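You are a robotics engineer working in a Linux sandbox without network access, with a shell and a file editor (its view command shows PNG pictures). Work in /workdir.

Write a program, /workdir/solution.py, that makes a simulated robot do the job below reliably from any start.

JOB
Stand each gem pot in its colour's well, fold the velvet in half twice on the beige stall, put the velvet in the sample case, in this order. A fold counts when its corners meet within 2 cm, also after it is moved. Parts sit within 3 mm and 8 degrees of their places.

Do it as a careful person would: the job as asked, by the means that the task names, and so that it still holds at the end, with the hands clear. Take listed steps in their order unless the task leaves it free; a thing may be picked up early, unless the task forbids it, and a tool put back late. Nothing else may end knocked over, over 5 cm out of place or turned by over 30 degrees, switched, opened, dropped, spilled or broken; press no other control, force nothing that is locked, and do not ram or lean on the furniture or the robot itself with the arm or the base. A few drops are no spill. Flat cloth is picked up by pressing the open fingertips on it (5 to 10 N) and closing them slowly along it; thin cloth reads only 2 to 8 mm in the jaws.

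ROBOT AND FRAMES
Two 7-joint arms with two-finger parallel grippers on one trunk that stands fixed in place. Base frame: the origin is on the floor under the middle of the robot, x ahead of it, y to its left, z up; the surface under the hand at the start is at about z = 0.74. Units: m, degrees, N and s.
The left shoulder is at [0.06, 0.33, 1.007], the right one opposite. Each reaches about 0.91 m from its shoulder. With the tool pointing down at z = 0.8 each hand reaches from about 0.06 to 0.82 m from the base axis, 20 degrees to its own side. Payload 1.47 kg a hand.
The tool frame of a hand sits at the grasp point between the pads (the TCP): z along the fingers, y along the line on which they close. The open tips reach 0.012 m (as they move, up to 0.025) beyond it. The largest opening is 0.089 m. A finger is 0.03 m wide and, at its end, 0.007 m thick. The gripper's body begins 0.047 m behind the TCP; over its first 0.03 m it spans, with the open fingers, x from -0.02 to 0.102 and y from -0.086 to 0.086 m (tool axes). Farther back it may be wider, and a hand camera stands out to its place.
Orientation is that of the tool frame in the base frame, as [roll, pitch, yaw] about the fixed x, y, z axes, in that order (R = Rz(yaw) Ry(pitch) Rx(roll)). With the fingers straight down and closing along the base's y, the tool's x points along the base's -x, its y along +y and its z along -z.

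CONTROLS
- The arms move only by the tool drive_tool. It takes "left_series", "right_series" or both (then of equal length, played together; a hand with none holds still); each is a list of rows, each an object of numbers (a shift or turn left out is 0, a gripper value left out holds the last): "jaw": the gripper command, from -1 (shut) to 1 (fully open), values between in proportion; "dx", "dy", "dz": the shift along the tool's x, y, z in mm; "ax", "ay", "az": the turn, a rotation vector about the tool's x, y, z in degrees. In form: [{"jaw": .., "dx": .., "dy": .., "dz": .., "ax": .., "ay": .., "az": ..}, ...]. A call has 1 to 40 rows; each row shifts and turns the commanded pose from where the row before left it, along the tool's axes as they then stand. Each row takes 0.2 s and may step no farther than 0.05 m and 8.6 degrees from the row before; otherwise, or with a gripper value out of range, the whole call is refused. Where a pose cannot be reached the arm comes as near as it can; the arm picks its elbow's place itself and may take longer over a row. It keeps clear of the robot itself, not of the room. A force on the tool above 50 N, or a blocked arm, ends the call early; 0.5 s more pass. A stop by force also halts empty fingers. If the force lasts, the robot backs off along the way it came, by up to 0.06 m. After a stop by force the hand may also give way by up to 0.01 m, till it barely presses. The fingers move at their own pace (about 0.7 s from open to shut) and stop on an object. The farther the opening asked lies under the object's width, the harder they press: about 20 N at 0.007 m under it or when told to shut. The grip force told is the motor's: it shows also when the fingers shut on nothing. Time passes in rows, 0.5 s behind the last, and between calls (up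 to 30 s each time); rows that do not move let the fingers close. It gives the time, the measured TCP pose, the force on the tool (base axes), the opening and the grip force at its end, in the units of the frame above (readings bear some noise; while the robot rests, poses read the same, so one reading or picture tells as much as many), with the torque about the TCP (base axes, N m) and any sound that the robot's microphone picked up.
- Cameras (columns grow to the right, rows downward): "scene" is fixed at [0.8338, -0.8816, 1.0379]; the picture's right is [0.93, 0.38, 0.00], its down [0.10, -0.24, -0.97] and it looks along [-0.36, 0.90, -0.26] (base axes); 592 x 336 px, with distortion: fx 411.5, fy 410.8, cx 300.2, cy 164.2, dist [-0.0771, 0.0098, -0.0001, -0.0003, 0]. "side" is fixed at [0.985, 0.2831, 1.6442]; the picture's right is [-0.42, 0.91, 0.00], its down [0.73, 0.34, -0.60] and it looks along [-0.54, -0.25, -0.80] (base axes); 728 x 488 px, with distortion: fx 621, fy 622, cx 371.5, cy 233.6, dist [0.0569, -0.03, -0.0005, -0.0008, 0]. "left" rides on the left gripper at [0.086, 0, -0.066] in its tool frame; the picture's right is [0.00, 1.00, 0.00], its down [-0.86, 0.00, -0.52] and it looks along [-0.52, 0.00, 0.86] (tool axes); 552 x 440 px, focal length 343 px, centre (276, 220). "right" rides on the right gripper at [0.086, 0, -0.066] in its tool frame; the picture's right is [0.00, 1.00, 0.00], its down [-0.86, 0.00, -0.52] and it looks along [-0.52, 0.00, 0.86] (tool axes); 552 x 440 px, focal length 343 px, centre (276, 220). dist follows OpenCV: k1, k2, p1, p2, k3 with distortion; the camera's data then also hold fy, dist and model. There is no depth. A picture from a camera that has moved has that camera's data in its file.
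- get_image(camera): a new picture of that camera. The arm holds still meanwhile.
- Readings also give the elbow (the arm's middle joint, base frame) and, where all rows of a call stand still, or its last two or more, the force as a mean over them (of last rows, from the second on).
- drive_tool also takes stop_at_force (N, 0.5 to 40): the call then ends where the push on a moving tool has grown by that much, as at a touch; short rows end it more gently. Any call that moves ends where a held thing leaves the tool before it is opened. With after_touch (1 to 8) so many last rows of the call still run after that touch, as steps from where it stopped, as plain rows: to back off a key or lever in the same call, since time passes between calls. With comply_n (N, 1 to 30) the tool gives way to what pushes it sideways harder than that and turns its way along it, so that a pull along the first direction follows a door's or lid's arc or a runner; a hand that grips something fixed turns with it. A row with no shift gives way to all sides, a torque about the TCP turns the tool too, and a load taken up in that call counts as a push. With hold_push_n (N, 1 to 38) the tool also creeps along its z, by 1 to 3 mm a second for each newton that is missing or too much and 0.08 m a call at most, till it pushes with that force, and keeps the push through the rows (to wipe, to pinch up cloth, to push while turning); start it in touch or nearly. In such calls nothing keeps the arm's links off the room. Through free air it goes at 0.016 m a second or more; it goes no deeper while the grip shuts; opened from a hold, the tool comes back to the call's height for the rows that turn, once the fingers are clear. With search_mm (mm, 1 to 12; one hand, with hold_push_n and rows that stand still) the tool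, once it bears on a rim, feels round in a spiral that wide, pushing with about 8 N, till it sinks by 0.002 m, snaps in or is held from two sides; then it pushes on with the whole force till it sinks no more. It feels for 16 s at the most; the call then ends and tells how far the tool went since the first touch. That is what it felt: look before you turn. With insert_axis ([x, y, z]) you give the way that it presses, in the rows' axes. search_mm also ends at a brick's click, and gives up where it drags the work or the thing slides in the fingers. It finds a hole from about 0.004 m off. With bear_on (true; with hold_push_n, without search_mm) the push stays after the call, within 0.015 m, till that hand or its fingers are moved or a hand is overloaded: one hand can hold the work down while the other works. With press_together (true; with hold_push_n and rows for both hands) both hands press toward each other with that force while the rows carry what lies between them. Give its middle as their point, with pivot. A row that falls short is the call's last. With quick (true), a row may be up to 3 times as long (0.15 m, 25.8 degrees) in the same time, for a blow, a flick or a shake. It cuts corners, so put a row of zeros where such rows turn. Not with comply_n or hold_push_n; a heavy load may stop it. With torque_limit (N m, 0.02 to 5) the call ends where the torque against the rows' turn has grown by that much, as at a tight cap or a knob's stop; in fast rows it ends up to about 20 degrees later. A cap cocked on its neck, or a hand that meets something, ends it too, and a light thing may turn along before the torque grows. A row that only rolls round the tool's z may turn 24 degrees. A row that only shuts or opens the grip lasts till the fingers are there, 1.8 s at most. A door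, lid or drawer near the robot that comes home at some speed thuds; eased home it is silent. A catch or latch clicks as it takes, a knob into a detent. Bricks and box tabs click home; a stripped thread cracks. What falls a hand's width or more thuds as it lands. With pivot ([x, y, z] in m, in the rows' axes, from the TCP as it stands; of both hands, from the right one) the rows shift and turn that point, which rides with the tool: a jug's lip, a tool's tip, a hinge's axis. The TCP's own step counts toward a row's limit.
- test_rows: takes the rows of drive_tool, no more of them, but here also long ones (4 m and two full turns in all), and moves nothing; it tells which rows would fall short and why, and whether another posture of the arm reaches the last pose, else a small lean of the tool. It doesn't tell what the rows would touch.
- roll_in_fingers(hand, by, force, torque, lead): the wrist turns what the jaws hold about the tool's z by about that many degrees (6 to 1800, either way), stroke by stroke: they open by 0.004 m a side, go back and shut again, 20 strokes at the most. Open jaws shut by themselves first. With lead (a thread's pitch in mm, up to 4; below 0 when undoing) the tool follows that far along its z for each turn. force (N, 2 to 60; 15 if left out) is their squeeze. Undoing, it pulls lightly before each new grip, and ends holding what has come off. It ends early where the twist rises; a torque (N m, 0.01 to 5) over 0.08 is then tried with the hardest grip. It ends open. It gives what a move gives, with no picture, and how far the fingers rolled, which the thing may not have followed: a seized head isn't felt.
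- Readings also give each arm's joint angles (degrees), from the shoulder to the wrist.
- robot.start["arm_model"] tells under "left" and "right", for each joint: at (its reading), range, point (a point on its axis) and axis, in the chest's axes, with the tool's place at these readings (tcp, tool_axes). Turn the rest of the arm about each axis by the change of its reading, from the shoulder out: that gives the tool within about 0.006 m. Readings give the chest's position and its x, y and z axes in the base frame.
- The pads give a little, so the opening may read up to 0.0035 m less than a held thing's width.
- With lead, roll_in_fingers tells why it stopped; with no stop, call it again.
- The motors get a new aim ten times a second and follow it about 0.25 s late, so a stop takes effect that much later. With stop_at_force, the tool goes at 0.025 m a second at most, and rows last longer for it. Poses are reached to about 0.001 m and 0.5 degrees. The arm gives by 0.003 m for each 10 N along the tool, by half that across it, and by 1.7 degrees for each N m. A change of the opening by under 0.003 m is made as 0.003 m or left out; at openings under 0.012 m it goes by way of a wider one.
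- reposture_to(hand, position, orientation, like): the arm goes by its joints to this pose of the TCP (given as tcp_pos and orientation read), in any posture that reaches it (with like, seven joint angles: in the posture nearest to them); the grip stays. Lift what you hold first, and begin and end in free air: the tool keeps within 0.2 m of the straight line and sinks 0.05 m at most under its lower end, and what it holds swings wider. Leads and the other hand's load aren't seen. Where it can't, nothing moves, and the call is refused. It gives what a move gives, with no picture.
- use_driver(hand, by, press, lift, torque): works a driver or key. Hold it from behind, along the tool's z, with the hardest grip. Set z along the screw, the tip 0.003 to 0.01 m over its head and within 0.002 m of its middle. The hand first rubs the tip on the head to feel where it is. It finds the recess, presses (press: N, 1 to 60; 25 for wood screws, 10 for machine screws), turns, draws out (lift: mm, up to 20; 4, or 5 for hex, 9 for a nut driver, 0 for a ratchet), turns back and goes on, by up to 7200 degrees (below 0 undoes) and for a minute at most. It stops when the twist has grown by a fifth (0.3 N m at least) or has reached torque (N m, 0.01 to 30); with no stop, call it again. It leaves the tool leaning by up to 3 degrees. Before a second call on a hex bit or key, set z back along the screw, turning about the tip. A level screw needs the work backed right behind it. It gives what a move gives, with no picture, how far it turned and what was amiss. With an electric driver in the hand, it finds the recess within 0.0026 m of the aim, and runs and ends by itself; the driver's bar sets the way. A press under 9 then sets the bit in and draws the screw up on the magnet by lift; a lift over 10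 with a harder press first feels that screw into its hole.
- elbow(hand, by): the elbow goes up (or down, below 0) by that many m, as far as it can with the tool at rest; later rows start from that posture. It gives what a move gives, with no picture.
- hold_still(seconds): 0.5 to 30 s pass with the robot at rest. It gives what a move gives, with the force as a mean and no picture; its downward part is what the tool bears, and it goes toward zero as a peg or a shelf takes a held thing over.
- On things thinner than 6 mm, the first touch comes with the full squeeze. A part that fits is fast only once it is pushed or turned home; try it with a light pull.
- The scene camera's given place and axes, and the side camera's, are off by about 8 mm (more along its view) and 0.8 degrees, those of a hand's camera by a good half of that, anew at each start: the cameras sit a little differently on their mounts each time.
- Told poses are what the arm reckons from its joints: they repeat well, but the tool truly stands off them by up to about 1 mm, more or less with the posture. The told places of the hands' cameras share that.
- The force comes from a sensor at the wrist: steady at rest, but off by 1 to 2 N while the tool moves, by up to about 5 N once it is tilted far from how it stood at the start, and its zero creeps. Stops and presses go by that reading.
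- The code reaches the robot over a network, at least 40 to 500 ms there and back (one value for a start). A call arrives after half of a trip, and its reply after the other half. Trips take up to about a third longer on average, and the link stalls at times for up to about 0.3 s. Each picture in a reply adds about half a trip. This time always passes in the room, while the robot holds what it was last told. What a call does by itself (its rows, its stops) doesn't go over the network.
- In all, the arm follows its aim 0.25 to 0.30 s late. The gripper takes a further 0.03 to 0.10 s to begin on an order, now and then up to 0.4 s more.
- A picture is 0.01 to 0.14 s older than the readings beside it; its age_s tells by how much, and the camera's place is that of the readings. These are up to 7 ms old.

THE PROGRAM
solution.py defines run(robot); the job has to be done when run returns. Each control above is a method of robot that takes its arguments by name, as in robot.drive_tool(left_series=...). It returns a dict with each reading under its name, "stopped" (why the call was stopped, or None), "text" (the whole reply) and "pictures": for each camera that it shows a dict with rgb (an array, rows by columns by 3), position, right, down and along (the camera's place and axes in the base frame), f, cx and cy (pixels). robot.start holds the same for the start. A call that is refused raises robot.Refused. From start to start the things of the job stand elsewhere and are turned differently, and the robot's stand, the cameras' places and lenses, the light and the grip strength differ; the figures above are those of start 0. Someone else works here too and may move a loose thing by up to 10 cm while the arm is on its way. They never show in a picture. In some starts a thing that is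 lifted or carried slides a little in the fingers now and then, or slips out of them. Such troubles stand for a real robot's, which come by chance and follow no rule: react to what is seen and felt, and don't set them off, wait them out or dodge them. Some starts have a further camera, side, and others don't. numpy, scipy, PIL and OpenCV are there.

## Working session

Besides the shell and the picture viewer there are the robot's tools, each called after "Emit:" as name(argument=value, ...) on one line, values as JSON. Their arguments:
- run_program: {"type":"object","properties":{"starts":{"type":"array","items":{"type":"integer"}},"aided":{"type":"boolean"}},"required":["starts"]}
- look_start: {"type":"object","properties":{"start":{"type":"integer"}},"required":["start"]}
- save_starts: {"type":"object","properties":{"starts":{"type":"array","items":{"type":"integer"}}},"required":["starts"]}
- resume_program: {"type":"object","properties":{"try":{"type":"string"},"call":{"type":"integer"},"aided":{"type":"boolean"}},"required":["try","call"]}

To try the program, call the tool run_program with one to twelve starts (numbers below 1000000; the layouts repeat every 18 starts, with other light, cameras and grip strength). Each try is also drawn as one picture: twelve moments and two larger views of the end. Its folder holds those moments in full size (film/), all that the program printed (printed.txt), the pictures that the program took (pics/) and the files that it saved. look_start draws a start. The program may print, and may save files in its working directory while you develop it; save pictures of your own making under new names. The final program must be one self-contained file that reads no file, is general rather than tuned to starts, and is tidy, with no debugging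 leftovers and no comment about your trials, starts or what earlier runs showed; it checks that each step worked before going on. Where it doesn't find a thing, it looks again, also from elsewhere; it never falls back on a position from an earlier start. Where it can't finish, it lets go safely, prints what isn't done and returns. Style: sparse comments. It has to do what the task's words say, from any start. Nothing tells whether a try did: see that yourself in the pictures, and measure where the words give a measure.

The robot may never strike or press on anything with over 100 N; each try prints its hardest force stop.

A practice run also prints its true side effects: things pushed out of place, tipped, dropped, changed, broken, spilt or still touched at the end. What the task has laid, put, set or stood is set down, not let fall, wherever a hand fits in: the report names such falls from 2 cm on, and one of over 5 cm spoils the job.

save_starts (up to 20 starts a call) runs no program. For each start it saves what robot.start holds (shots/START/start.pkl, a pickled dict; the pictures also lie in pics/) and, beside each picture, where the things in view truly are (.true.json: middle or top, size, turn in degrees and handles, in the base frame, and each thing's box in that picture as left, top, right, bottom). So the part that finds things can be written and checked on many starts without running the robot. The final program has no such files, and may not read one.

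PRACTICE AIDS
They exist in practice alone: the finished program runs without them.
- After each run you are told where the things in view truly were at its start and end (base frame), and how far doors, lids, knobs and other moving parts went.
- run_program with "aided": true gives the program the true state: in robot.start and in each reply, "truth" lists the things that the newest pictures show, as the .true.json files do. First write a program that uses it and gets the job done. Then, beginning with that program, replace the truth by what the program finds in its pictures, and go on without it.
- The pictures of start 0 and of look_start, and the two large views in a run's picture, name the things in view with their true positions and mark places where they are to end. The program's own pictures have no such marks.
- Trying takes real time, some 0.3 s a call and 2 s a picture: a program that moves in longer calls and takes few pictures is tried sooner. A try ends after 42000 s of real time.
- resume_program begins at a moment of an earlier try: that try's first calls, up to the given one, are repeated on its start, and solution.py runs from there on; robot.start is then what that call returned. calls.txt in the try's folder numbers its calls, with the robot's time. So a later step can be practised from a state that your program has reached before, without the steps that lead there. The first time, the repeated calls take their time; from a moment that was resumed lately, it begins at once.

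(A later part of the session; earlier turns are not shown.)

```bash
cd /workdir; mkdir -p dev; cat > dev/mont.py <<'E'
import cv2,numpy as np,sys
def mont(ims,cols,w=None):
    if w: ims=[cv2.resize(i,(w,int(i.shape[0]*w/i.shape[1])),interpolation=cv2.INTER_AREA) for i in ims]
    H=max(i.shape[0] for i in ims);W=max(i.shape[1] for i in ims)
    rows=(len(ims)+cols-1)//cols
    o=np.zeros((rows*H,cols*W,3),np.uint8)
    for k,i in enumerate(ims): o[k//cols*H:k//cols*H+i.shape[0],k%cols*W:k%cols*W+i.shape[1]]=i
    return o
if __name__=='__main__':
    out,cols,w=sys.argv[1],int(sys.argv[2]),int(sys.argv[3])
    ims=[]
    for f in sys.argv[4:]:
        i=cv2.imread(f); cv2.putText(i,f[-34:],(3,14),0,0.5,(0,255,255),1); ims.append(i)
    cv2.imwrite(out,mont(ims,cols,w))
E
python3 dev/mont.py dev/side.png 4 480 $(for i in $(seq 0 17); do echo shots/$i/pics/000_side.png; done)
python3 - <<'E'
import json,glob,pickle
for i in range(18):
    T={}
    for f in glob.glob(f'shots/{i}/pics/*.true.json'):
        j=json.load(open(f))
        for t in (j if isinstance(j,list) else j.get('things',[])): T[t['name']]=t
    d=pickle.load(open(f'shots/{i}/start.pkl','rb'))
    print(i,list(d['pictures']),d['left_tcp_pos'],d['right_tcp_pos'],d['chest position'])
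    for n,t in T.items(): print('   ',{k:v for k,v in t.items() if k!='box'})
E
```

```text
0 ['scene', 'right', 'left', 'side'] [0.4473, 0.1175, 0.9957] [0.5722, -0.2722, 0.9795] [-0.0001, -0.0002, 1.0069]
    {'name': 'red gem pot', 'centre': [0.438, -0.116, 0.757], 'size': [0.03, 0.03, 0.034], 'yaw': 13.0, 'tilt': 0, 'foot_top_z': [0.74, 0.773]}
    {'name': 'yellow gem pot', 'centre': [0.518, -0.004, 0.757], 'size': [0.03, 0.03, 0.034], 'yaw': 174.0, 'tilt': 0, 'foot_top_z': [0.74, 0.773]}
    {'name': 'green gem pot', 'centre': [0.558, -0.113, 0.757], 'size': [0.03, 0.03, 0.034], 'yaw': 95.0, 'tilt': 0, 'foot_top_z': [0.74, 0.773]}
    {'name': 'blue gem pot', 'centre': [0.67, -0.032, 0.757], 'size': [0.03, 0.03, 0.034], 'yaw': -133.0, 'tilt': 0, 'foot_top_z': [0.74, 0.773]}
    {'name': 'black gem pot', 'centre': [0.489, -0.057, 0.757], 'size': [0.03, 0.03, 0.034], 'yaw': 158.0, 'tilt': 0, 'foot_top_z': [0.74, 0.773]}
    {'name': 'velvet', 'centre': [0.636, 0.237, 0.74], 'corners': [[0.823, 0.112, 0.742], [0.755, 0.428, 0.741], [0.438, 0.367, 0.741], [0.506, 0.05, 0.741]], 'top_z': 0.742, 'own_corners': [[0.438, 0.367, 0.741], [0.506, 0.05, 0.741], [0.823, 0.112, 0.742], [0.755, 0.428, 0.741]], 'lies_open': 1.0}
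    {'name': 'beige stall', 'top': [0.735, 0.01, 0.74], 'size': [1.21, 0.69], 'yaw': -90.0}
    {'name': 'sample case', 'centre': [0.598, -0.305, 0.755], 'size': [0.242, 0.306, 0.03], 'yaw': -90.0, 'tilt': 0, 'foot_top_z': [0.74, 0.77]}
1 ['scene', 'right', 'left', 'side'] [0.3729, 0.1204, 1.0704] [0.4173, -0.1986, 1.0851] [-0.0001, 0.0, 1.0071]
    {'name': 'red gem pot', 'centre': [0.37, -0.108, 0.757], 'size': [0.03, 0.03, 0.034], 'yaw': 71.0, 'tilt': 0, 'foot_top_z': [0.74, 0.773]}
    {'name': 'yellow gem pot', 'centre': [0.388, -0.017, 0.757], 'size': [0.03, 0.03, 0.034], 'yaw': 141.0, 'tilt': 0, 'foot_top_z': [0.74, 0.773]}
    {'name': 'green gem pot', 'centre': [0.284, -0.004, 0.757], 'size': [0.03, 0.03, 0.034], 'yaw': -135.0, 'tilt': 0, 'foot_top_z': [0.74, 0.773]}
    {'name': 'blue gem pot', 'centre': [0.645, -0.116, 0.757], 'size': [0.03, 0.03, 0.034], 'yaw': -135.0, 'tilt': 0, 'foot_top_z': [0.74, 0.773]}
    {'name': 'black gem pot', 'centre': [0.588, -0.078, 0.757], 'size': [0.03, 0.03, 0.034], 'yaw': 169.0, 'tilt': 0, 'foot_top_z': [0.74, 0.773]}
    {'name': 'velvet', 'centre': [0.49, 0.246, 0.74], 'corners': [[0.669, 0.383, 0.741], [0.351, 0.437, 0.741], [0.303, 0.117, 0.741], [0.622, 0.063, 0.742]], 'top_z': 0.742, 'own_corners': [[0.351, 0.437, 0.741], [0.303, 0.117, 0.741], [0.622, 0.063, 0.742], [0.669, 0.383, 0.741]], 'lies_open': 1.0}
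    {'name': 'beige stall', 'top': [0.585, 0.01, 0.74], 'size': [1.21, 0.69], 'yaw': -90.0}
    {'name': 'sample case', 'centre': [0.448, -0.305, 0.755], 'size': [0.242, 0.306, 0.03], 'yaw': -90.0, 'tilt': 0, 'foot_top_z': [0.74, 0.77]}
2 ['scene', 'right', 'left', 'side'] [0.4502, 0.1082, 1.0444] [0.5138, -0.2263, 0.9923] [-0.0001, -0.0001, 1.0069]
    {'name': 'red gem pot', 'centre': [0.62, -0.119, 0.757], 'size': [0.03, 0.03, 0.034], 'yaw': -50.0, 'tilt': 0, 'foot_top_z': [0.74, 0.773]}
    {'name': 'yellow gem pot', 'centre': [0.426, -0.132, 0.757], 'size': [0.03, 0.03, 0.034], 'yaw': -62.0, 'tilt': 0, 'foot_top_z': [0.74, 0.773]}
    {'name': 'green gem pot', 'centre': [0.451, 0.004, 0.757], 'size': [0.03, 0.03, 0.034], 'yaw': -163.0, 'tilt': 0, 'foot_top_z': [0.74, 0.773]}
    {'name': 'blue gem pot', 'centre': [0.722, -0.057, 0.757], 'size': [0.03, 0.03, 0.034], 'yaw': -49.0, 'tilt': 0, 'foot_top_z': [0.74, 0.773]}
    {'name': 'black gem pot', 'centre': [0.51, -0.049, 0.757], 'size': [0.03, 0.03, 0.034], 'yaw': 79.0, 'tilt': 0, 'foot_top_z': [0.74, 0.773]}
    {'name': 'velvet', 'centre': [0.549, 0.227, 0.74], 'corners': [[0.719, 0.376, 0.741], [0.398, 0.408, 0.741], [0.371, 0.086, 0.741], [0.693, 0.054, 0.742]], 'top_z': 0.742, 'own_corners': [[0.398, 0.408, 0.741], [0.371, 0.086, 0.741], [0.693, 0.054, 0.742], [0.719, 0.376, 0.741]], 'lies_open': 1.0}
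    {'name': 'beige stall', 'top': [0.635, 0.01, 0.74], 'size': [1.21, 0.69], 'yaw': -90.0}
    {'name': 'sample case', 'centre': [0.498, -0.305, 0.755], 'size': [0.242, 0.306, 0.03], 'yaw': -90.0, 'tilt': 0, 'foot_top_z': [0.74, 0.77]}
3 ['scene', 'right', 'left', 'side'] [0.4433, 0.1331, 1.0397] [0.5232, -0.3097, 0.994] [-0.0001, 0.0001, 1.007]
    {'name': 'red gem pot', 'centre': [0.69, -0.01, 0.757], 'size': [0.03, 0.03, 0.034], 'yaw': -22.0, 'tilt': 0, 'foot_top_z': [0.74, 0.773]}
    {'name': 'yellow gem pot', 'centre': [0.434, -0.118, 0.757], 'size': [0.03, 0.03, 0.034], 'yaw': -145.0, 'tilt': 0, 'foot_top_z': [0.74, 0.773]}
    {'name': 'green gem pot', 'centre': [0.633, -0.008, 0.757], 'size': [0.03, 0.03, 0.034], 'yaw': -17.0, 'tilt': 0, 'foot_top_z': [0.74, 0.773]}
    {'name': 'blue gem pot', 'centre': [0.638, -0.117, 0.757], 'size': [0.03, 0.03, 0.034], 'yaw': 22.0, 'tilt': 0, 'foot_top_z': [0.74, 0.773]}
    {'name': 'black gem pot', 'centre': [0.579, -0.045, 0.757], 'size': [0.03, 0.03, 0.034], 'yaw': 1.0, 'tilt': 0, 'foot_top_z': [0.74, 0.773]}
    {'name': 'velvet', 'centre': [0.672, 0.196, 0.74], 'corners': [[0.874, 0.097, 0.742], [0.765, 0.401, 0.741], [0.459, 0.299, 0.741], [0.568, -0.006, 0.741]], 'top_z': 0.742, 'own_corners': [[0.459, 0.299, 0.741], [0.568, -0.006, 0.741], [0.874, 0.097, 0.742], [0.765, 0.401, 0.741]], 'lies_open': 1.0}
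    {'name': 'beige stall', 'top': [0.735, 0.01, 0.74], 'size': [1.21, 0.69], 'yaw': -90.0}
    {'name': 'sample case', 'centre': [0.598, -0.305, 0.755], 'size': [0.242, 0.306, 0.03], 'yaw': -90.0, 'tilt': 0, 'foot_top_z': [0.74, 0.77]}
4 ['scene', 'right', 'left', 'side'] [0.4405, 0.1437, 1.0178] [0.4914, -0.208, 0.9927] [-0.0001, -0.0, 1.0071]
    {'name': 'red gem pot', 'centre': [0.43, -0.083, 0.757], 'size': [0.03, 0.03, 0.034], 'yaw': 94.0, 'tilt': 0, 'foot_top_z': [0.74, 0.773]}
    {'name': 'yellow gem pot', 'centre': [0.666, -0.091, 0.757], 'size': [0.03, 0.03, 0.034], 'yaw': -141.0, 'tilt': 0, 'foot_top_z': [0.74, 0.773]}
    {'name': 'green gem pot', 'centre': [0.595, -0.114, 0.757], 'size': [0.03, 0.03, 0.034], 'yaw': -28.0, 'tilt': 0, 'foot_top_z': [0.74, 0.773]}
    {'name': 'blue gem pot', 'centre': [0.551, -0.055, 0.757], 'size': [0.03, 0.03, 0.034], 'yaw': 0.0, 'tilt': 0, 'foot_top_z': [0.74, 0.773]}
    {'name': 'black gem pot', 'centre': [0.426, -0.005, 0.757], 'size': [0.03, 0.03, 0.034], 'yaw': -85.0, 'tilt': 0, 'foot_top_z': [0.74, 0.773]}
    {'name': 'velvet', 'centre': [0.501, 0.251, 0.74], 'corners': [[0.669, 0.101, 0.742], [0.645, 0.424, 0.741], [0.323, 0.407, 0.741], [0.346, 0.084, 0.741]], 'top_z': 0.742, 'own_corners': [[0.323, 0.407, 0.741], [0.346, 0.084, 0.741], [0.669, 0.101, 0.742], [0.645, 0.424, 0.741]], 'lies_open': 1.0}
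    {'name': 'beige stall', 'top': [0.635, 0.01, 0.74], 'size': [1.21, 0.69], 'yaw': -90.0}
    {'name': 'sample case', 'centre': [0.498, -0.305, 0.755], 'size': [0.242, 0.306, 0.03], 'yaw': -90.0, 'tilt': 0, 'foot_top_z': [0.74, 0.77]}
5 ['scene', 'right', 'left', 'side'] [0.4616, 0.0348, 0.9905] [0.4648, -0.3833, 1.0457] [0.0, -0.0001, 1.0072]
    {'name': 'red gem pot', 'centre': [0.539, -0.222, 0.757], 'size': [0.03, 0.03, 0.034], 'yaw': 74.0, 'tilt': 0, 'foot_top_z': [0.74, 0.773]}
    {'name': 'yellow gem pot', 'centre': [0.559, -0.149, 0.757], 'size': [0.03, 0.03, 0.034], 'yaw': -112.0, 'tilt': 0, 'foot_top_z': [0.74, 0.773]}
    {'name': 'green gem pot', 'centre': [0.618, -0.131, 0.757], 'size': [0.03, 0.03, 0.034], 'yaw': 157.0, 'tilt': 0, 'foot_top_z': [0.74, 0.773]}
    {'name': 'blue gem pot', 'centre': [0.465, -0.108, 0.757], 'size': [0.03, 0.03, 0.034], 'yaw': 157.0, 'tilt': 0, 'foot_top_z': [0.74, 0.773]}
    {'name': 'black gem pot', 'centre': [0.389, -0.224, 0.757], 'size': [0.03, 0.03, 0.034], 'yaw': -34.0, 'tilt': 0, 'foot_top_z': [0.74, 0.773]}
    {'name': 'velvet', 'centre': [0.428, 0.125, 0.74], 'corners': [[0.586, -0.035, 0.742], [0.584, 0.288, 0.741], [0.261, 0.292, 0.741], [0.264, -0.031, 0.741]], 'top_z': 0.742, 'own_corners': [[0.261, 0.292, 0.741], [0.264, -0.031, 0.741], [0.586, -0.035, 0.742], [0.584, 0.288, 0.741]], 'lies_open': 1.0}
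    {'name': 'beige stall', 'top': [0.585, -0.09, 0.74], 'size': [1.21, 0.69], 'yaw': -90.0}
    {'name': 'sample case', 'centre': [0.448, -0.405, 0.755], 'size': [0.242, 0.306, 0.03], 'yaw': -90.0, 'tilt': 0, 'foot_top_z': [0.74, 0.77]}
6 ['scene', 'right', 'left', 'side'] [0.5567, 0.2337, 0.9968] [0.4173, -0.2009, 1.0857] [0.0001, -0.0001, 1.0069]
    {'name': 'red gem pot', 'centre': [0.4, -0.097, 0.757], 'size': [0.03, 0.03, 0.034], 'yaw': 2.0, 'tilt': 0, 'foot_top_z': [0.74, 0.773]}
    {'name': 'yellow gem pot', 'centre': [0.428, 0.007, 0.757], 'size': [0.03, 0.03, 0.034], 'yaw': 117.0, 'tilt': 0, 'foot_top_z': [0.74, 0.773]}
    {'name': 'green gem pot', 'centre': [0.497, -0.062, 0.757], 'size': [0.03, 0.03, 0.034], 'yaw': 164.0, 'tilt': 0, 'foot_top_z': [0.74, 0.773]}
    {'name': 'blue gem pot', 'centre': [0.302, -0.047, 0.757], 'size': [0.03, 0.03, 0.034], 'yaw': -9.0, 'tilt': 0, 'foot_top_z': [0.74, 0.773]}
    {'name': 'black gem pot', 'centre': [0.571, -0.004, 0.757], 'size': [0.03, 0.03, 0.034], 'yaw': 117.0, 'tilt': 0, 'foot_top_z': [0.74, 0.773]}
    {'name': 'velvet', 'centre': [0.493, 0.27, 0.74], 'corners': [[0.657, 0.425, 0.741], [0.335, 0.445, 0.741], [0.321, 0.122, 0.741], [0.644, 0.102, 0.742]], 'top_z': 0.742, 'own_corners': [[0.335, 0.445, 0.741], [0.321, 0.122, 0.741], [0.644, 0.102, 0.742], [0.657, 0.425, 0.741]], 'lies_open': 1.0}
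    {'name': 'beige stall', 'top': [0.585, 0.06, 0.74], 'size': [1.21, 0.69], 'yaw': -90.0}
    {'name': 'sample case', 'centre': [0.448, -0.255, 0.755], 'size': [0.242, 0.306, 0.03], 'yaw': -90.0, 'tilt': 0, 'foot_top_z': [0.74, 0.77]}
    {'name': 'bracelet roll', 'centre': [0.87, 0.45, 0.776], 'size': [0.36, 0.073, 0.073], 'yaw': -89.0, 'tilt': 0, 'foot_top_z': [0.74, 0.813]}
7 ['scene', 'right', 'left', 'side'] [0.3798, 0.0958, 1.0623] [0.426, -0.3519, 1.0862] [0.0002, 0.0, 1.0069]
    {'name': 'red gem pot', 'centre': [0.553, -0.074, 0.757], 'size': [0.03, 0.03, 0.034], 'yaw': -138.0, 'tilt': 0, 'foot_top_z': [0.74, 0.773]}
    {'name': 'yellow gem pot', 'centre': [0.466, -0.109, 0.757], 'size': [0.03, 0.03, 0.034], 'yaw': 13.0, 'tilt': 0, 'foot_top_z': [0.74, 0.773]}
    {'name': 'green gem pot', 'centre': [0.491, -0.2, 0.757], 'size': [0.03, 0.03, 0.034], 'yaw': -8.0, 'tilt': 0, 'foot_top_z': [0.74, 0.773]}
    {'name': 'blue gem pot', 'centre': [0.371, -0.101, 0.757], 'size': [0.03, 0.03, 0.034], 'yaw': 75.0, 'tilt': 0, 'foot_top_z': [0.74, 0.773]}
    {'name': 'black gem pot', 'centre': [0.612, -0.198, 0.757], 'size': [0.03, 0.03, 0.034], 'yaw': -77.0, 'tilt': 0, 'foot_top_z': [0.74, 0.773]}
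    {'name': 'velvet', 'centre': [0.481, 0.211, 0.74], 'corners': [[0.684, 0.309, 0.741], [0.383, 0.426, 0.741], [0.272, 0.122, 0.741], [0.573, 0.006, 0.741]], 'top_z': 0.742, 'own_corners': [[0.383, 0.426, 0.741], [0.272, 0.122, 0.741], [0.573, 0.006, 0.741], [0.684, 0.309, 0.741]], 'lies_open': 1.0}
    {'name': 'beige stall', 'top': [0.585, -0.04, 0.74], 'size': [1.21, 0.69], 'yaw': -90.0}
    {'name': 'sample case', 'centre': [0.448, -0.355, 0.755], 'size': [0.242, 0.306, 0.03], 'yaw': -90.0, 'tilt': 0, 'foot_top_z': [0.74, 0.77]}
8 ['scene', 'right', 'left', 'side'] [0.4357, 0.1561, 1.0623] [0.4539, -0.2064, 1.0096] [-0.0001, 0.0001, 1.007]
    {'name': 'red gem pot', 'centre': [0.665, -0.123, 0.757], 'size': [0.03, 0.03, 0.034], 'yaw': 55.0, 'tilt': 0, 'foot_top_z': [0.74, 0.773]}
    {'name': 'yellow gem pot', 'centre': [0.542, -0.105, 0.757], 'size': [0.03, 0.03, 0.034], 'yaw': -120.0, 'tilt': 0, 'foot_top_z': [0.74, 0.773]}
    {'name': 'green gem pot', 'centre': [0.478, -0.105, 0.757], 'size': [0.03, 0.03, 0.034], 'yaw': -88.0, 'tilt': 0, 'foot_top_z': [0.74, 0.773]}
    {'name': 'blue gem pot', 'centre': [0.314, -0.049, 0.757], 'size': [0.03, 0.03, 0.034], 'yaw': -63.0, 'tilt': 0, 'foot_top_z': [0.74, 0.773]}
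    {'name': 'black gem pot', 'centre': [0.454, -0.003, 0.757], 'size': [0.03, 0.03, 0.034], 'yaw': 90.0, 'tilt': 0, 'foot_top_z': [0.74, 0.773]}
    {'name': 'velvet', 'centre': [0.508, 0.232, 0.74], 'corners': [[0.67, 0.076, 0.742], [0.658, 0.4, 0.741], [0.336, 0.394, 0.741], [0.347, 0.071, 0.741]], 'top_z': 0.742, 'own_corners': [[0.336, 0.394, 0.741], [0.347, 0.071, 0.741], [0.67, 0.076, 0.742], [0.658, 0.4, 0.741]], 'lies_open': 1.0}
    {'name': 'beige stall', 'top': [0.585, 0.01, 0.74], 'size': [1.21, 0.69], 'yaw': -90.0}
    {'name': 'sample case', 'centre': [0.448, -0.305, 0.755], 'size': [0.242, 0.306, 0.03], 'yaw': -90.0, 'tilt': 0, 'foot_top_z': [0.74, 0.77]}
9 ['scene', 'right', 'left', 'side'] [0.4355, 0.1565, 1.0661] [0.4218, -0.1906, 1.084] [0.0, -0.0001, 1.007]
    {'name': 'red gem pot', 'centre': [0.432, -0.128, 0.757], 'size': [0.03, 0.03, 0.034], 'yaw': -156.0, 'tilt': 0, 'foot_top_z': [0.74, 0.773]}
    {'name': 'yellow gem pot', 'centre': [0.352, -0.126, 0.757], 'size': [0.03, 0.03, 0.034], 'yaw': -168.0, 'tilt': 0, 'foot_top_z': [0.74, 0.773]}
    {'name': 'green gem pot', 'centre': [0.574, -0.14, 0.757], 'size': [0.03, 0.03, 0.034], 'yaw': 99.0, 'tilt': 0, 'foot_top_z': [0.74, 0.773]}
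    {'name': 'blue gem pot', 'centre': [0.51, -0.064, 0.757], 'size': [0.03, 0.03, 0.034], 'yaw': 76.0, 'tilt': 0, 'foot_top_z': [0.74, 0.773]}
    {'name': 'black gem pot', 'centre': [0.608, -0.013, 0.757], 'size': [0.03, 0.03, 0.034], 'yaw': 110.0, 'tilt': 0, 'foot_top_z': [0.74, 0.773]}
    {'name': 'velvet', 'centre': [0.461, 0.228, 0.74], 'corners': [[0.623, 0.072, 0.742], [0.612, 0.395, 0.741], [0.289, 0.391, 0.741], [0.3, 0.067, 0.741]], 'top_z': 0.742, 'own_corners': [[0.289, 0.391, 0.741], [0.3, 0.067, 0.741], [0.623, 0.072, 0.742], [0.612, 0.395, 0.741]], 'lies_open': 1.0}
    {'name': 'beige stall', 'top': [0.635, 0.01, 0.74], 'size': [1.21, 0.69], 'yaw': -90.0}
    {'name': 'sample case', 'centre': [0.498, -0.305, 0.755], 'size': [0.242, 0.306, 0.03], 'yaw': -90.0, 'tilt': 0, 'foot_top_z': [0.74, 0.77]}
10 ['scene', 'right', 'left', 'side'] [0.4163, 0.2028, 1.0843] [0.4551, -0.0833, 1.0419] [-0.0001, -0.0001, 1.0072]
    {'name': 'red gem pot', 'centre': [0.687, 0.049, 0.757], 'size': [0.03, 0.03, 0.034], 'yaw': -117.0, 'tilt': 0, 'foot_top_z': [0.74, 0.773]}
    {'name': 'yellow gem pot', 'centre': [0.487, -0.008, 0.757], 'size': [0.03, 0.03, 0.034], 'yaw': -77.0, 'tilt': 0, 'foot_top_z': [0.74, 0.773]}
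    {'name': 'green gem pot', 'centre': [0.338, -0.052, 0.757], 'size': [0.03, 0.03, 0.034], 'yaw': 94.0, 'tilt': 0, 'foot_top_z': [0.74, 0.773]}
    {'name': 'blue gem pot', 'centre': [0.422, 0.111, 0.757], 'size': [0.03, 0.03, 0.034], 'yaw': 75.0, 'tilt': 0, 'foot_top_z': [0.74, 0.773]}
    {'name': 'black gem pot', 'centre': [0.508, 0.088, 0.757], 'size': [0.03, 0.03, 0.034], 'yaw': -22.0, 'tilt': 0, 'foot_top_z': [0.74, 0.773]}
    {'name': 'velvet', 'centre': [0.495, 0.316, 0.74], 'corners': [[0.666, 0.17, 0.742], [0.636, 0.492, 0.741], [0.314, 0.468, 0.741], [0.344, 0.146, 0.741]], 'top_z': 0.742, 'own_corners': [[0.314, 0.468, 0.741], [0.344, 0.146, 0.741], [0.666, 0.17, 0.742], [0.636, 0.492, 0.741]], 'lies_open': 1.0}
    {'name': 'beige stall', 'top': [0.635, 0.11, 0.74], 'size': [1.21, 0.69], 'yaw': -90.0}
    {'name': 'sample case', 'centre': [0.498, -0.205, 0.755], 'size': [0.242, 0.306, 0.03], 'yaw': -90.0, 'tilt': 0, 'foot_top_z': [0.74, 0.77]}
11 ['scene', 'right', 'left', 'side'] [0.4459, 0.1256, 1.0482] [0.4022, -0.2912, 1.0393] [-0.0001, -0.0, 1.0069]
    {'name': 'red gem pot', 'centre': [0.476, -0.143, 0.757], 'size': [0.03, 0.03, 0.034], 'yaw': 96.0, 'tilt': 0, 'foot_top_z': [0.74, 0.773]}
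    {'name': 'yellow gem pot', 'centre': [0.624, -0.115, 0.757], 'size': [0.03, 0.03, 0.034], 'yaw': 88.0, 'tilt': 0, 'foot_top_z': [0.74, 0.773]}
    {'name': 'green gem pot', 'centre': [0.696, -0.133, 0.757], 'size': [0.03, 0.03, 0.034], 'yaw': -112.0, 'tilt': 0, 'foot_top_z': [0.74, 0.773]}
    {'name': 'blue gem pot', 'centre': [0.484, -0.073, 0.757], 'size': [0.03, 0.03, 0.034], 'yaw': 152.0, 'tilt': 0, 'foot_top_z': [0.74, 0.773]}
    {'name': 'black gem pot', 'centre': [0.414, -0.119, 0.757], 'size': [0.03, 0.03, 0.034], 'yaw': -70.0, 'tilt': 0, 'foot_top_z': [0.74, 0.773]}
    {'name': 'velvet', 'centre': [0.598, 0.193, 0.74], 'corners': [[0.792, 0.308, 0.741], [0.482, 0.399, 0.741], [0.397, 0.087, 0.741], [0.707, -0.004, 0.742]], 'top_z': 0.742, 'own_corners': [[0.482, 0.399, 0.741], [0.397, 0.087, 0.741], [0.707, -0.004, 0.742], [0.792, 0.308, 0.741]], 'lies_open': 1.0}
    {'name': 'beige stall', 'top': [0.685, -0.04, 0.74], 'size': [1.21, 0.69], 'yaw': -90.0}
    {'name': 'sample case', 'centre': [0.548, -0.355, 0.755], 'size': [0.242, 0.306, 0.03], 'yaw': -90.0, 'tilt': 0, 'foot_top_z': [0.74, 0.77]}
12 ['scene', 'right', 'left', 'side'] [0.4573, 0.0701, 0.9928] [0.3757, -0.2704, 1.0871] [0.0001, -0.0, 1.007]
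    {'name': 'red gem pot', 'centre': [0.531, -0.157, 0.757], 'size': [0.03, 0.03, 0.034], 'yaw': -53.0, 'tilt': 0, 'foot_top_z': [0.74, 0.773]}
    {'name': 'yellow gem pot', 'centre': [0.364, -0.097, 0.757], 'size': [0.03, 0.03, 0.034], 'yaw': -3.0, 'tilt': 0, 'foot_top_z': [0.74, 0.773]}
    {'name': 'green gem pot', 'centre': [0.422, -0.102, 0.757], 'size': [0.03, 0.03, 0.034], 'yaw': 77.0, 'tilt': 0, 'foot_top_z': [0.74, 0.773]}
    {'name': 'blue gem pot', 'centre': [0.418, -0.191, 0.757], 'size': [0.03, 0.03, 0.034], 'yaw': 154.0, 'tilt': 0, 'foot_top_z': [0.74, 0.773]}
    {'name': 'black gem pot', 'centre': [0.568, -0.096, 0.757], 'size': [0.03, 0.03, 0.034], 'yaw': -64.0, 'tilt': 0, 'foot_top_z': [0.74, 0.773]}
    {'name': 'velvet', 'centre': [0.459, 0.165, 0.74], 'corners': [[0.615, 0.002, 0.742], [0.618, 0.325, 0.741], [0.295, 0.335, 0.741], [0.292, 0.011, 0.741]], 'top_z': 0.742, 'own_corners': [[0.295, 0.335, 0.741], [0.292, 0.011, 0.741], [0.615, 0.002, 0.742], [0.618, 0.325, 0.741]], 'lies_open': 1.0}
    {'name': 'beige stall', 'top': [0.535, -0.04, 0.74], 'size': [1.21, 0.69], 'yaw': -90.0}
    {'name': 'sample case', 'centre': [0.398, -0.355, 0.755], 'size': [0.242, 0.306, 0.03], 'yaw': -90.0, 'tilt': 0, 'foot_top_z': [0.74, 0.77]}
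    {'name': 'bracelet roll', 'centre': [0.82, -0.04, 0.776], 'size': [0.36, 0.073, 0.073], 'yaw': -91.0, 'tilt': 0, 'foot_top_z': [0.74, 0.813]}
13 ['scene', 'right', 'left', 'side'] [0.428, 0.176, 1.0453] [0.4189, -0.1967, 1.0244] [0.0002, 0.0, 1.0069]
    {'name': 'red gem pot', 'centre': [0.412, -0.092, 0.757], 'size': [0.03, 0.03, 0.034], 'yaw': -159.0, 'tilt': 0, 'foot_top_z': [0.74, 0.773]}
    {'name': 'yellow gem pot', 'centre': [0.388, 0.006, 0.757], 'size': [0.03, 0.03, 0.034], 'yaw': -83.0, 'tilt': 0, 'foot_top_z': [0.74, 0.773]}
    {'name': 'green gem pot', 'centre': [0.476, -0.086, 0.757], 'size': [0.03, 0.03, 0.034], 'yaw': 120.0, 'tilt': 0, 'foot_top_z': [0.74, 0.773]}
    {'name': 'blue gem pot', 'centre': [0.577, -0.032, 0.757], 'size': [0.03, 0.03, 0.034], 'yaw': 16.0, 'tilt': 0, 'foot_top_z': [0.74, 0.773]}
    {'name': 'black gem pot', 'centre': [0.601, -0.134, 0.757], 'size': [0.03, 0.03, 0.034], 'yaw': 156.0, 'tilt': 0, 'foot_top_z': [0.74, 0.773]}
    {'name': 'velvet', 'centre': [0.43, 0.221, 0.74], 'corners': [[0.608, 0.084, 0.742], [0.561, 0.404, 0.741], [0.241, 0.363, 0.741], [0.288, 0.043, 0.741]], 'top_z': 0.742, 'own_corners': [[0.241, 0.363, 0.741], [0.288, 0.043, 0.741], [0.608, 0.084, 0.742], [0.561, 0.404, 0.741]], 'lies_open': 1.0}
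    {'name': 'beige stall', 'top': [0.585, 0.01, 0.74], 'size': [1.21, 0.69], 'yaw': -90.0}
    {'name': 'sample case', 'centre': [0.448, -0.305, 0.755], 'size': [0.242, 0.306, 0.03], 'yaw': -90.0, 'tilt': 0, 'foot_top_z': [0.74, 0.77]}
14 ['scene', 'right', 'left', 'side'] [0.4261, 0.1808, 1.0458] [0.4349, -0.1591, 1.0539] [0.0, 0.0, 1.007]
    {'name': 'red gem pot', 'centre': [0.548, -0.095, 0.757], 'size': [0.03, 0.03, 0.034], 'yaw': -148.0, 'tilt': 0, 'foot_top_z': [0.74, 0.773]}
    {'name': 'yellow gem pot', 'centre': [0.379, -0.052, 0.757], 'size': [0.03, 0.03, 0.034], 'yaw': 45.0, 'tilt': 0, 'foot_top_z': [0.74, 0.773]}
    {'name': 'green gem pot', 'centre': [0.478, 0.017, 0.757], 'size': [0.03, 0.03, 0.034], 'yaw': -8.0, 'tilt': 0, 'foot_top_z': [0.74, 0.773]}
    {'name': 'blue gem pot', 'centre': [0.395, 0.032, 0.757], 'size': [0.03, 0.03, 0.034], 'yaw': 175.0, 'tilt': 0, 'foot_top_z': [0.74, 0.773]}
    {'name': 'black gem pot', 'centre': [0.573, -0.002, 0.757], 'size': [0.03, 0.03, 0.034], 'yaw': -45.0, 'tilt': 0, 'foot_top_z': [0.74, 0.773]}
    {'name': 'velvet', 'centre': [0.469, 0.314, 0.74], 'corners': [[0.675, 0.405, 0.741], [0.378, 0.532, 0.741], [0.257, 0.232, 0.741], [0.554, 0.105, 0.742]], 'top_z': 0.742, 'own_corners': [[0.378, 0.532, 0.741], [0.257, 0.232, 0.741], [0.554, 0.105, 0.742], [0.675, 0.405, 0.741]], 'lies_open': 1.0}
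    {'name': 'beige stall', 'top': [0.585, 0.06, 0.74], 'size': [1.21, 0.69], 'yaw': -90.0}
    {'name': 'sample case', 'centre': [0.448, -0.255, 0.755], 'size': [0.242, 0.306, 0.03], 'yaw': -90.0, 'tilt': 0, 'foot_top_z': [0.74, 0.77]}
15 ['scene', 'right', 'left', 'side'] [0.4464, 0.1224, 0.9909] [0.386, -0.2556, 1.0679] [-0.0001, -0.0, 1.0068]
    {'name': 'red gem pot', 'centre': [0.466, -0.101, 0.757], 'size': [0.03, 0.03, 0.034], 'yaw': -52.0, 'tilt': 0, 'foot_top_z': [0.74, 0.773]}
    {'name': 'yellow gem pot', 'centre': [0.445, -0.166, 0.757], 'size': [0.03, 0.03, 0.034], 'yaw': 130.0, 'tilt': 0, 'foot_top_z': [0.74, 0.773]}
    {'name': 'green gem pot', 'centre': [0.353, -0.092, 0.757], 'size': [0.03, 0.03, 0.034], 'yaw': 88.0, 'tilt': 0, 'foot_top_z': [0.74, 0.773]}
    {'name': 'blue gem pot', 'centre': [0.326, -0.035, 0.757], 'size': [0.03, 0.03, 0.034], 'yaw': 72.0, 'tilt': 0, 'foot_top_z': [0.74, 0.773]}
    {'name': 'black gem pot', 'centre': [0.55, -0.117, 0.757], 'size': [0.03, 0.03, 0.034], 'yaw': -51.0, 'tilt': 0, 'foot_top_z': [0.74, 0.773]}
    {'name': 'velvet', 'centre': [0.403, 0.168, 0.74], 'corners': [[0.572, 0.318, 0.741], [0.25, 0.348, 0.741], [0.227, 0.025, 0.741], [0.548, -0.004, 0.742]], 'top_z': 0.742, 'own_corners': [[0.25, 0.348, 0.741], [0.227, 0.025, 0.741], [0.548, -0.004, 0.742], [0.572, 0.318, 0.741]], 'lies_open': 1.0}
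    {'name': 'beige stall', 'top': [0.535, -0.04, 0.74], 'size': [1.21, 0.69], 'yaw': -90.0}
    {'name': 'sample case', 'centre': [0.398, -0.355, 0.755], 'size': [0.242, 0.306, 0.03], 'yaw': -90.0, 'tilt': 0, 'foot_top_z': [0.74, 0.77]}
16 ['scene', 'right', 'left', 'side'] [0.4427, 0.1344, 1.026] [0.3914, -0.247, 1.0761] [0.0, 0.0, 1.007]
    {'name': 'red gem pot', 'centre': [0.765, -0.116, 0.757], 'size': [0.03, 0.03, 0.034], 'yaw': 177.0, 'tilt': 0, 'foot_top_z': [0.74, 0.773]}
    {'name': 'yellow gem pot', 'centre': [0.702, -0.055, 0.757], 'size': [0.03, 0.03, 0.034], 'yaw': -60.0, 'tilt': 0, 'foot_top_z': [0.74, 0.773]}
    {'name': 'green gem pot', 'centre': [0.598, -0.038, 0.757], 'size': [0.03, 0.03, 0.034], 'yaw': -23.0, 'tilt': 0, 'foot_top_z': [0.74, 0.773]}
    {'name': 'blue gem pot', 'centre': [0.571, -0.097, 0.757], 'size': [0.03, 0.03, 0.034], 'yaw': -174.0, 'tilt': 0, 'foot_top_z': [0.74, 0.773]}
    {'name': 'black gem pot', 'centre': [0.5, -0.081, 0.757], 'size': [0.03, 0.03, 0.034], 'yaw': 59.0, 'tilt': 0, 'foot_top_z': [0.74, 0.773]}
    {'name': 'velvet', 'centre': [0.617, 0.24, 0.74], 'corners': [[0.799, 0.108, 0.742], [0.744, 0.426, 0.741], [0.425, 0.378, 0.741], [0.479, 0.059, 0.741]], 'top_z': 0.742, 'own_corners': [[0.425, 0.378, 0.741], [0.479, 0.059, 0.741], [0.799, 0.108, 0.742], [0.744, 0.426, 0.741]], 'lies_open': 1.0}
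    {'name': 'beige stall', 'top': [0.735, 0.01, 0.74], 'size': [1.21, 0.69], 'yaw': -90.0}
    {'name': 'sample case', 'centre': [0.598, -0.305, 0.755], 'size': [0.242, 0.306, 0.03], 'yaw': -90.0, 'tilt': 0, 'foot_top_z': [0.74, 0.77]}
17 ['scene', 'right', 'left', 'side'] [0.4312, 0.1682, 1.0112] [0.4389, -0.1466, 0.9856] [0.0002, -0.0002, 1.007]
    {'name': 'red gem pot', 'centre': [0.493, -0.046, 0.757], 'size': [0.03, 0.03, 0.034], 'yaw': 62.0, 'tilt': 0, 'foot_top_z': [0.74, 0.773]}
    {'name': 'yellow gem pot', 'centre': [0.39, -0.025, 0.757], 'size': [0.03, 0.03, 0.034], 'yaw': 92.0, 'tilt': 0, 'foot_top_z': [0.74, 0.773]}
    {'name': 'green gem pot', 'centre': [0.594, -0.034, 0.757], 'size': [0.03, 0.03, 0.034], 'yaw': -29.0, 'tilt': 0, 'foot_top_z': [0.74, 0.773]}
    {'name': 'blue gem pot', 'centre': [0.445, 0.013, 0.757], 'size': [0.03, 0.03, 0.034], 'yaw': -120.0, 'tilt': 0, 'foot_top_z': [0.74, 0.773]}
    {'name': 'black gem pot', 'centre': [0.614, 0.036, 0.757], 'size': [0.03, 0.03, 0.034], 'yaw': 121.0, 'tilt': 0, 'foot_top_z': [0.74, 0.773]}
    {'name': 'velvet', 'centre': [0.574, 0.282, 0.74], 'corners': [[0.754, 0.418, 0.741], [0.436, 0.473, 0.741], [0.387, 0.154, 0.741], [0.705, 0.099, 0.742]], 'top_z': 0.742, 'own_corners': [[0.436, 0.473, 0.741], [0.387, 0.154, 0.741], [0.705, 0.099, 0.742], [0.754, 0.418, 0.741]], 'lies_open': 1.0}
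    {'name': 'beige stall', 'top': [0.685, 0.06, 0.74], 'size': [1.21, 0.69], 'yaw': -90.0}
    {'name': 'sample case', 'centre': [0.548, -0.255, 0.755], 'size': [0.242, 0.306, 0.03], 'yaw': -90.0, 'tilt': 0, 'foot_top_z': [0.74, 0.77]}
```

View /workdir/dev/side.png

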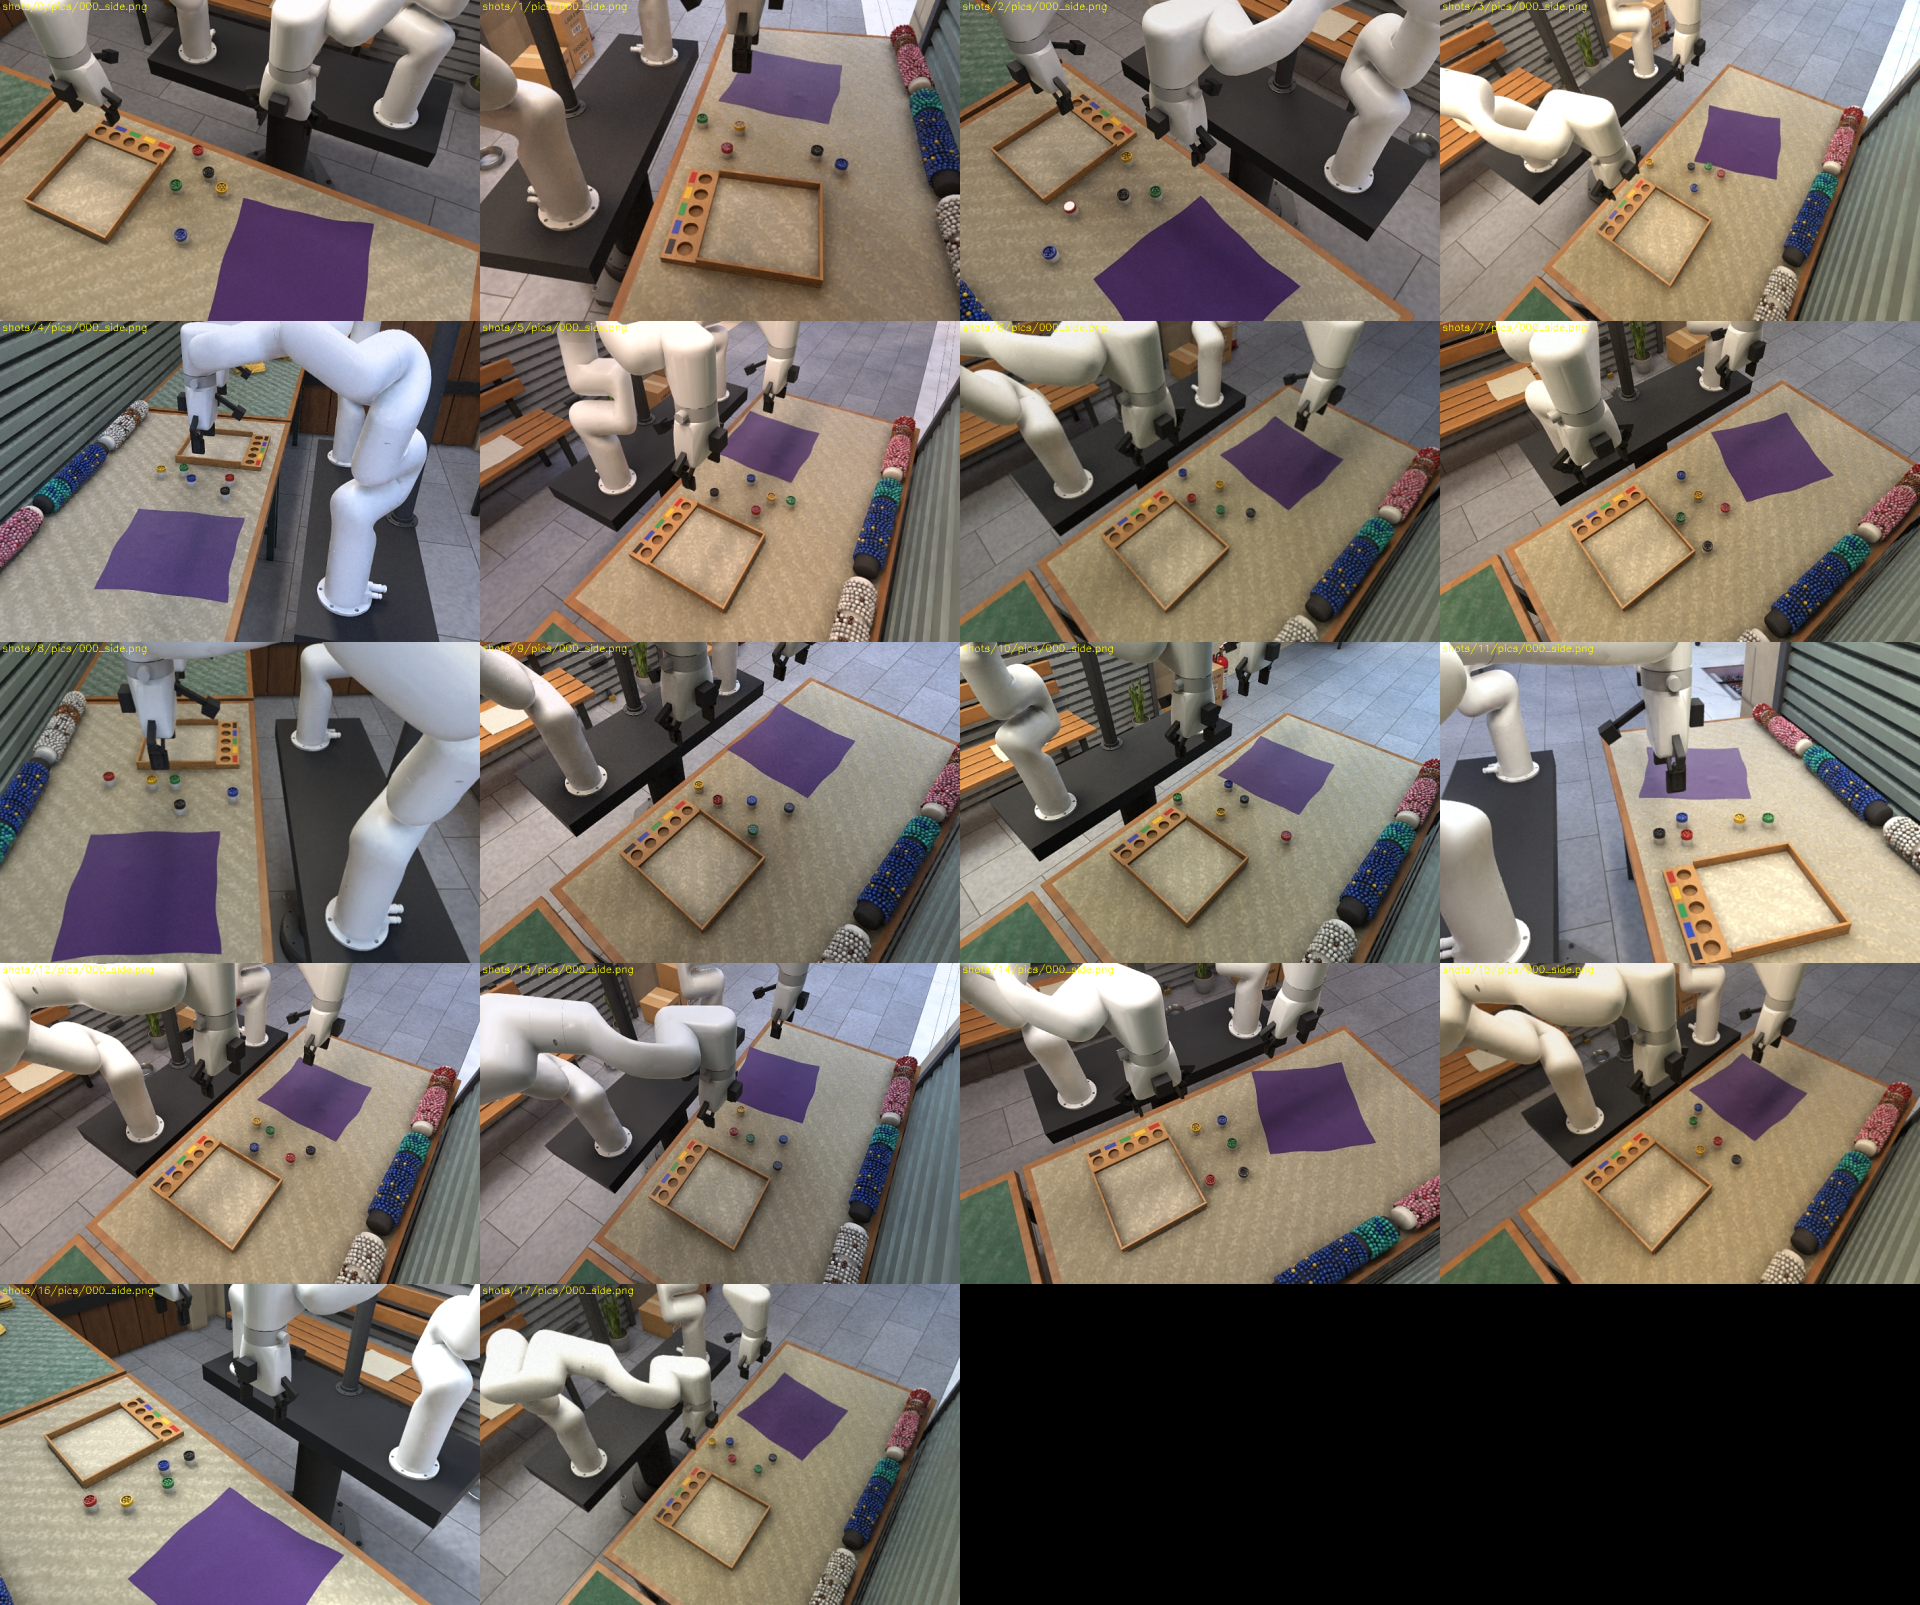

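```bash
cd /workdir; python3 dev/mont.py dev/hand.png 4 480 $(for i in 1 2 3 4 5 11; do echo shots/$i/pics/000_right.png shots/$i/pics/000_left.png; done)
```

```text
(no output)
```

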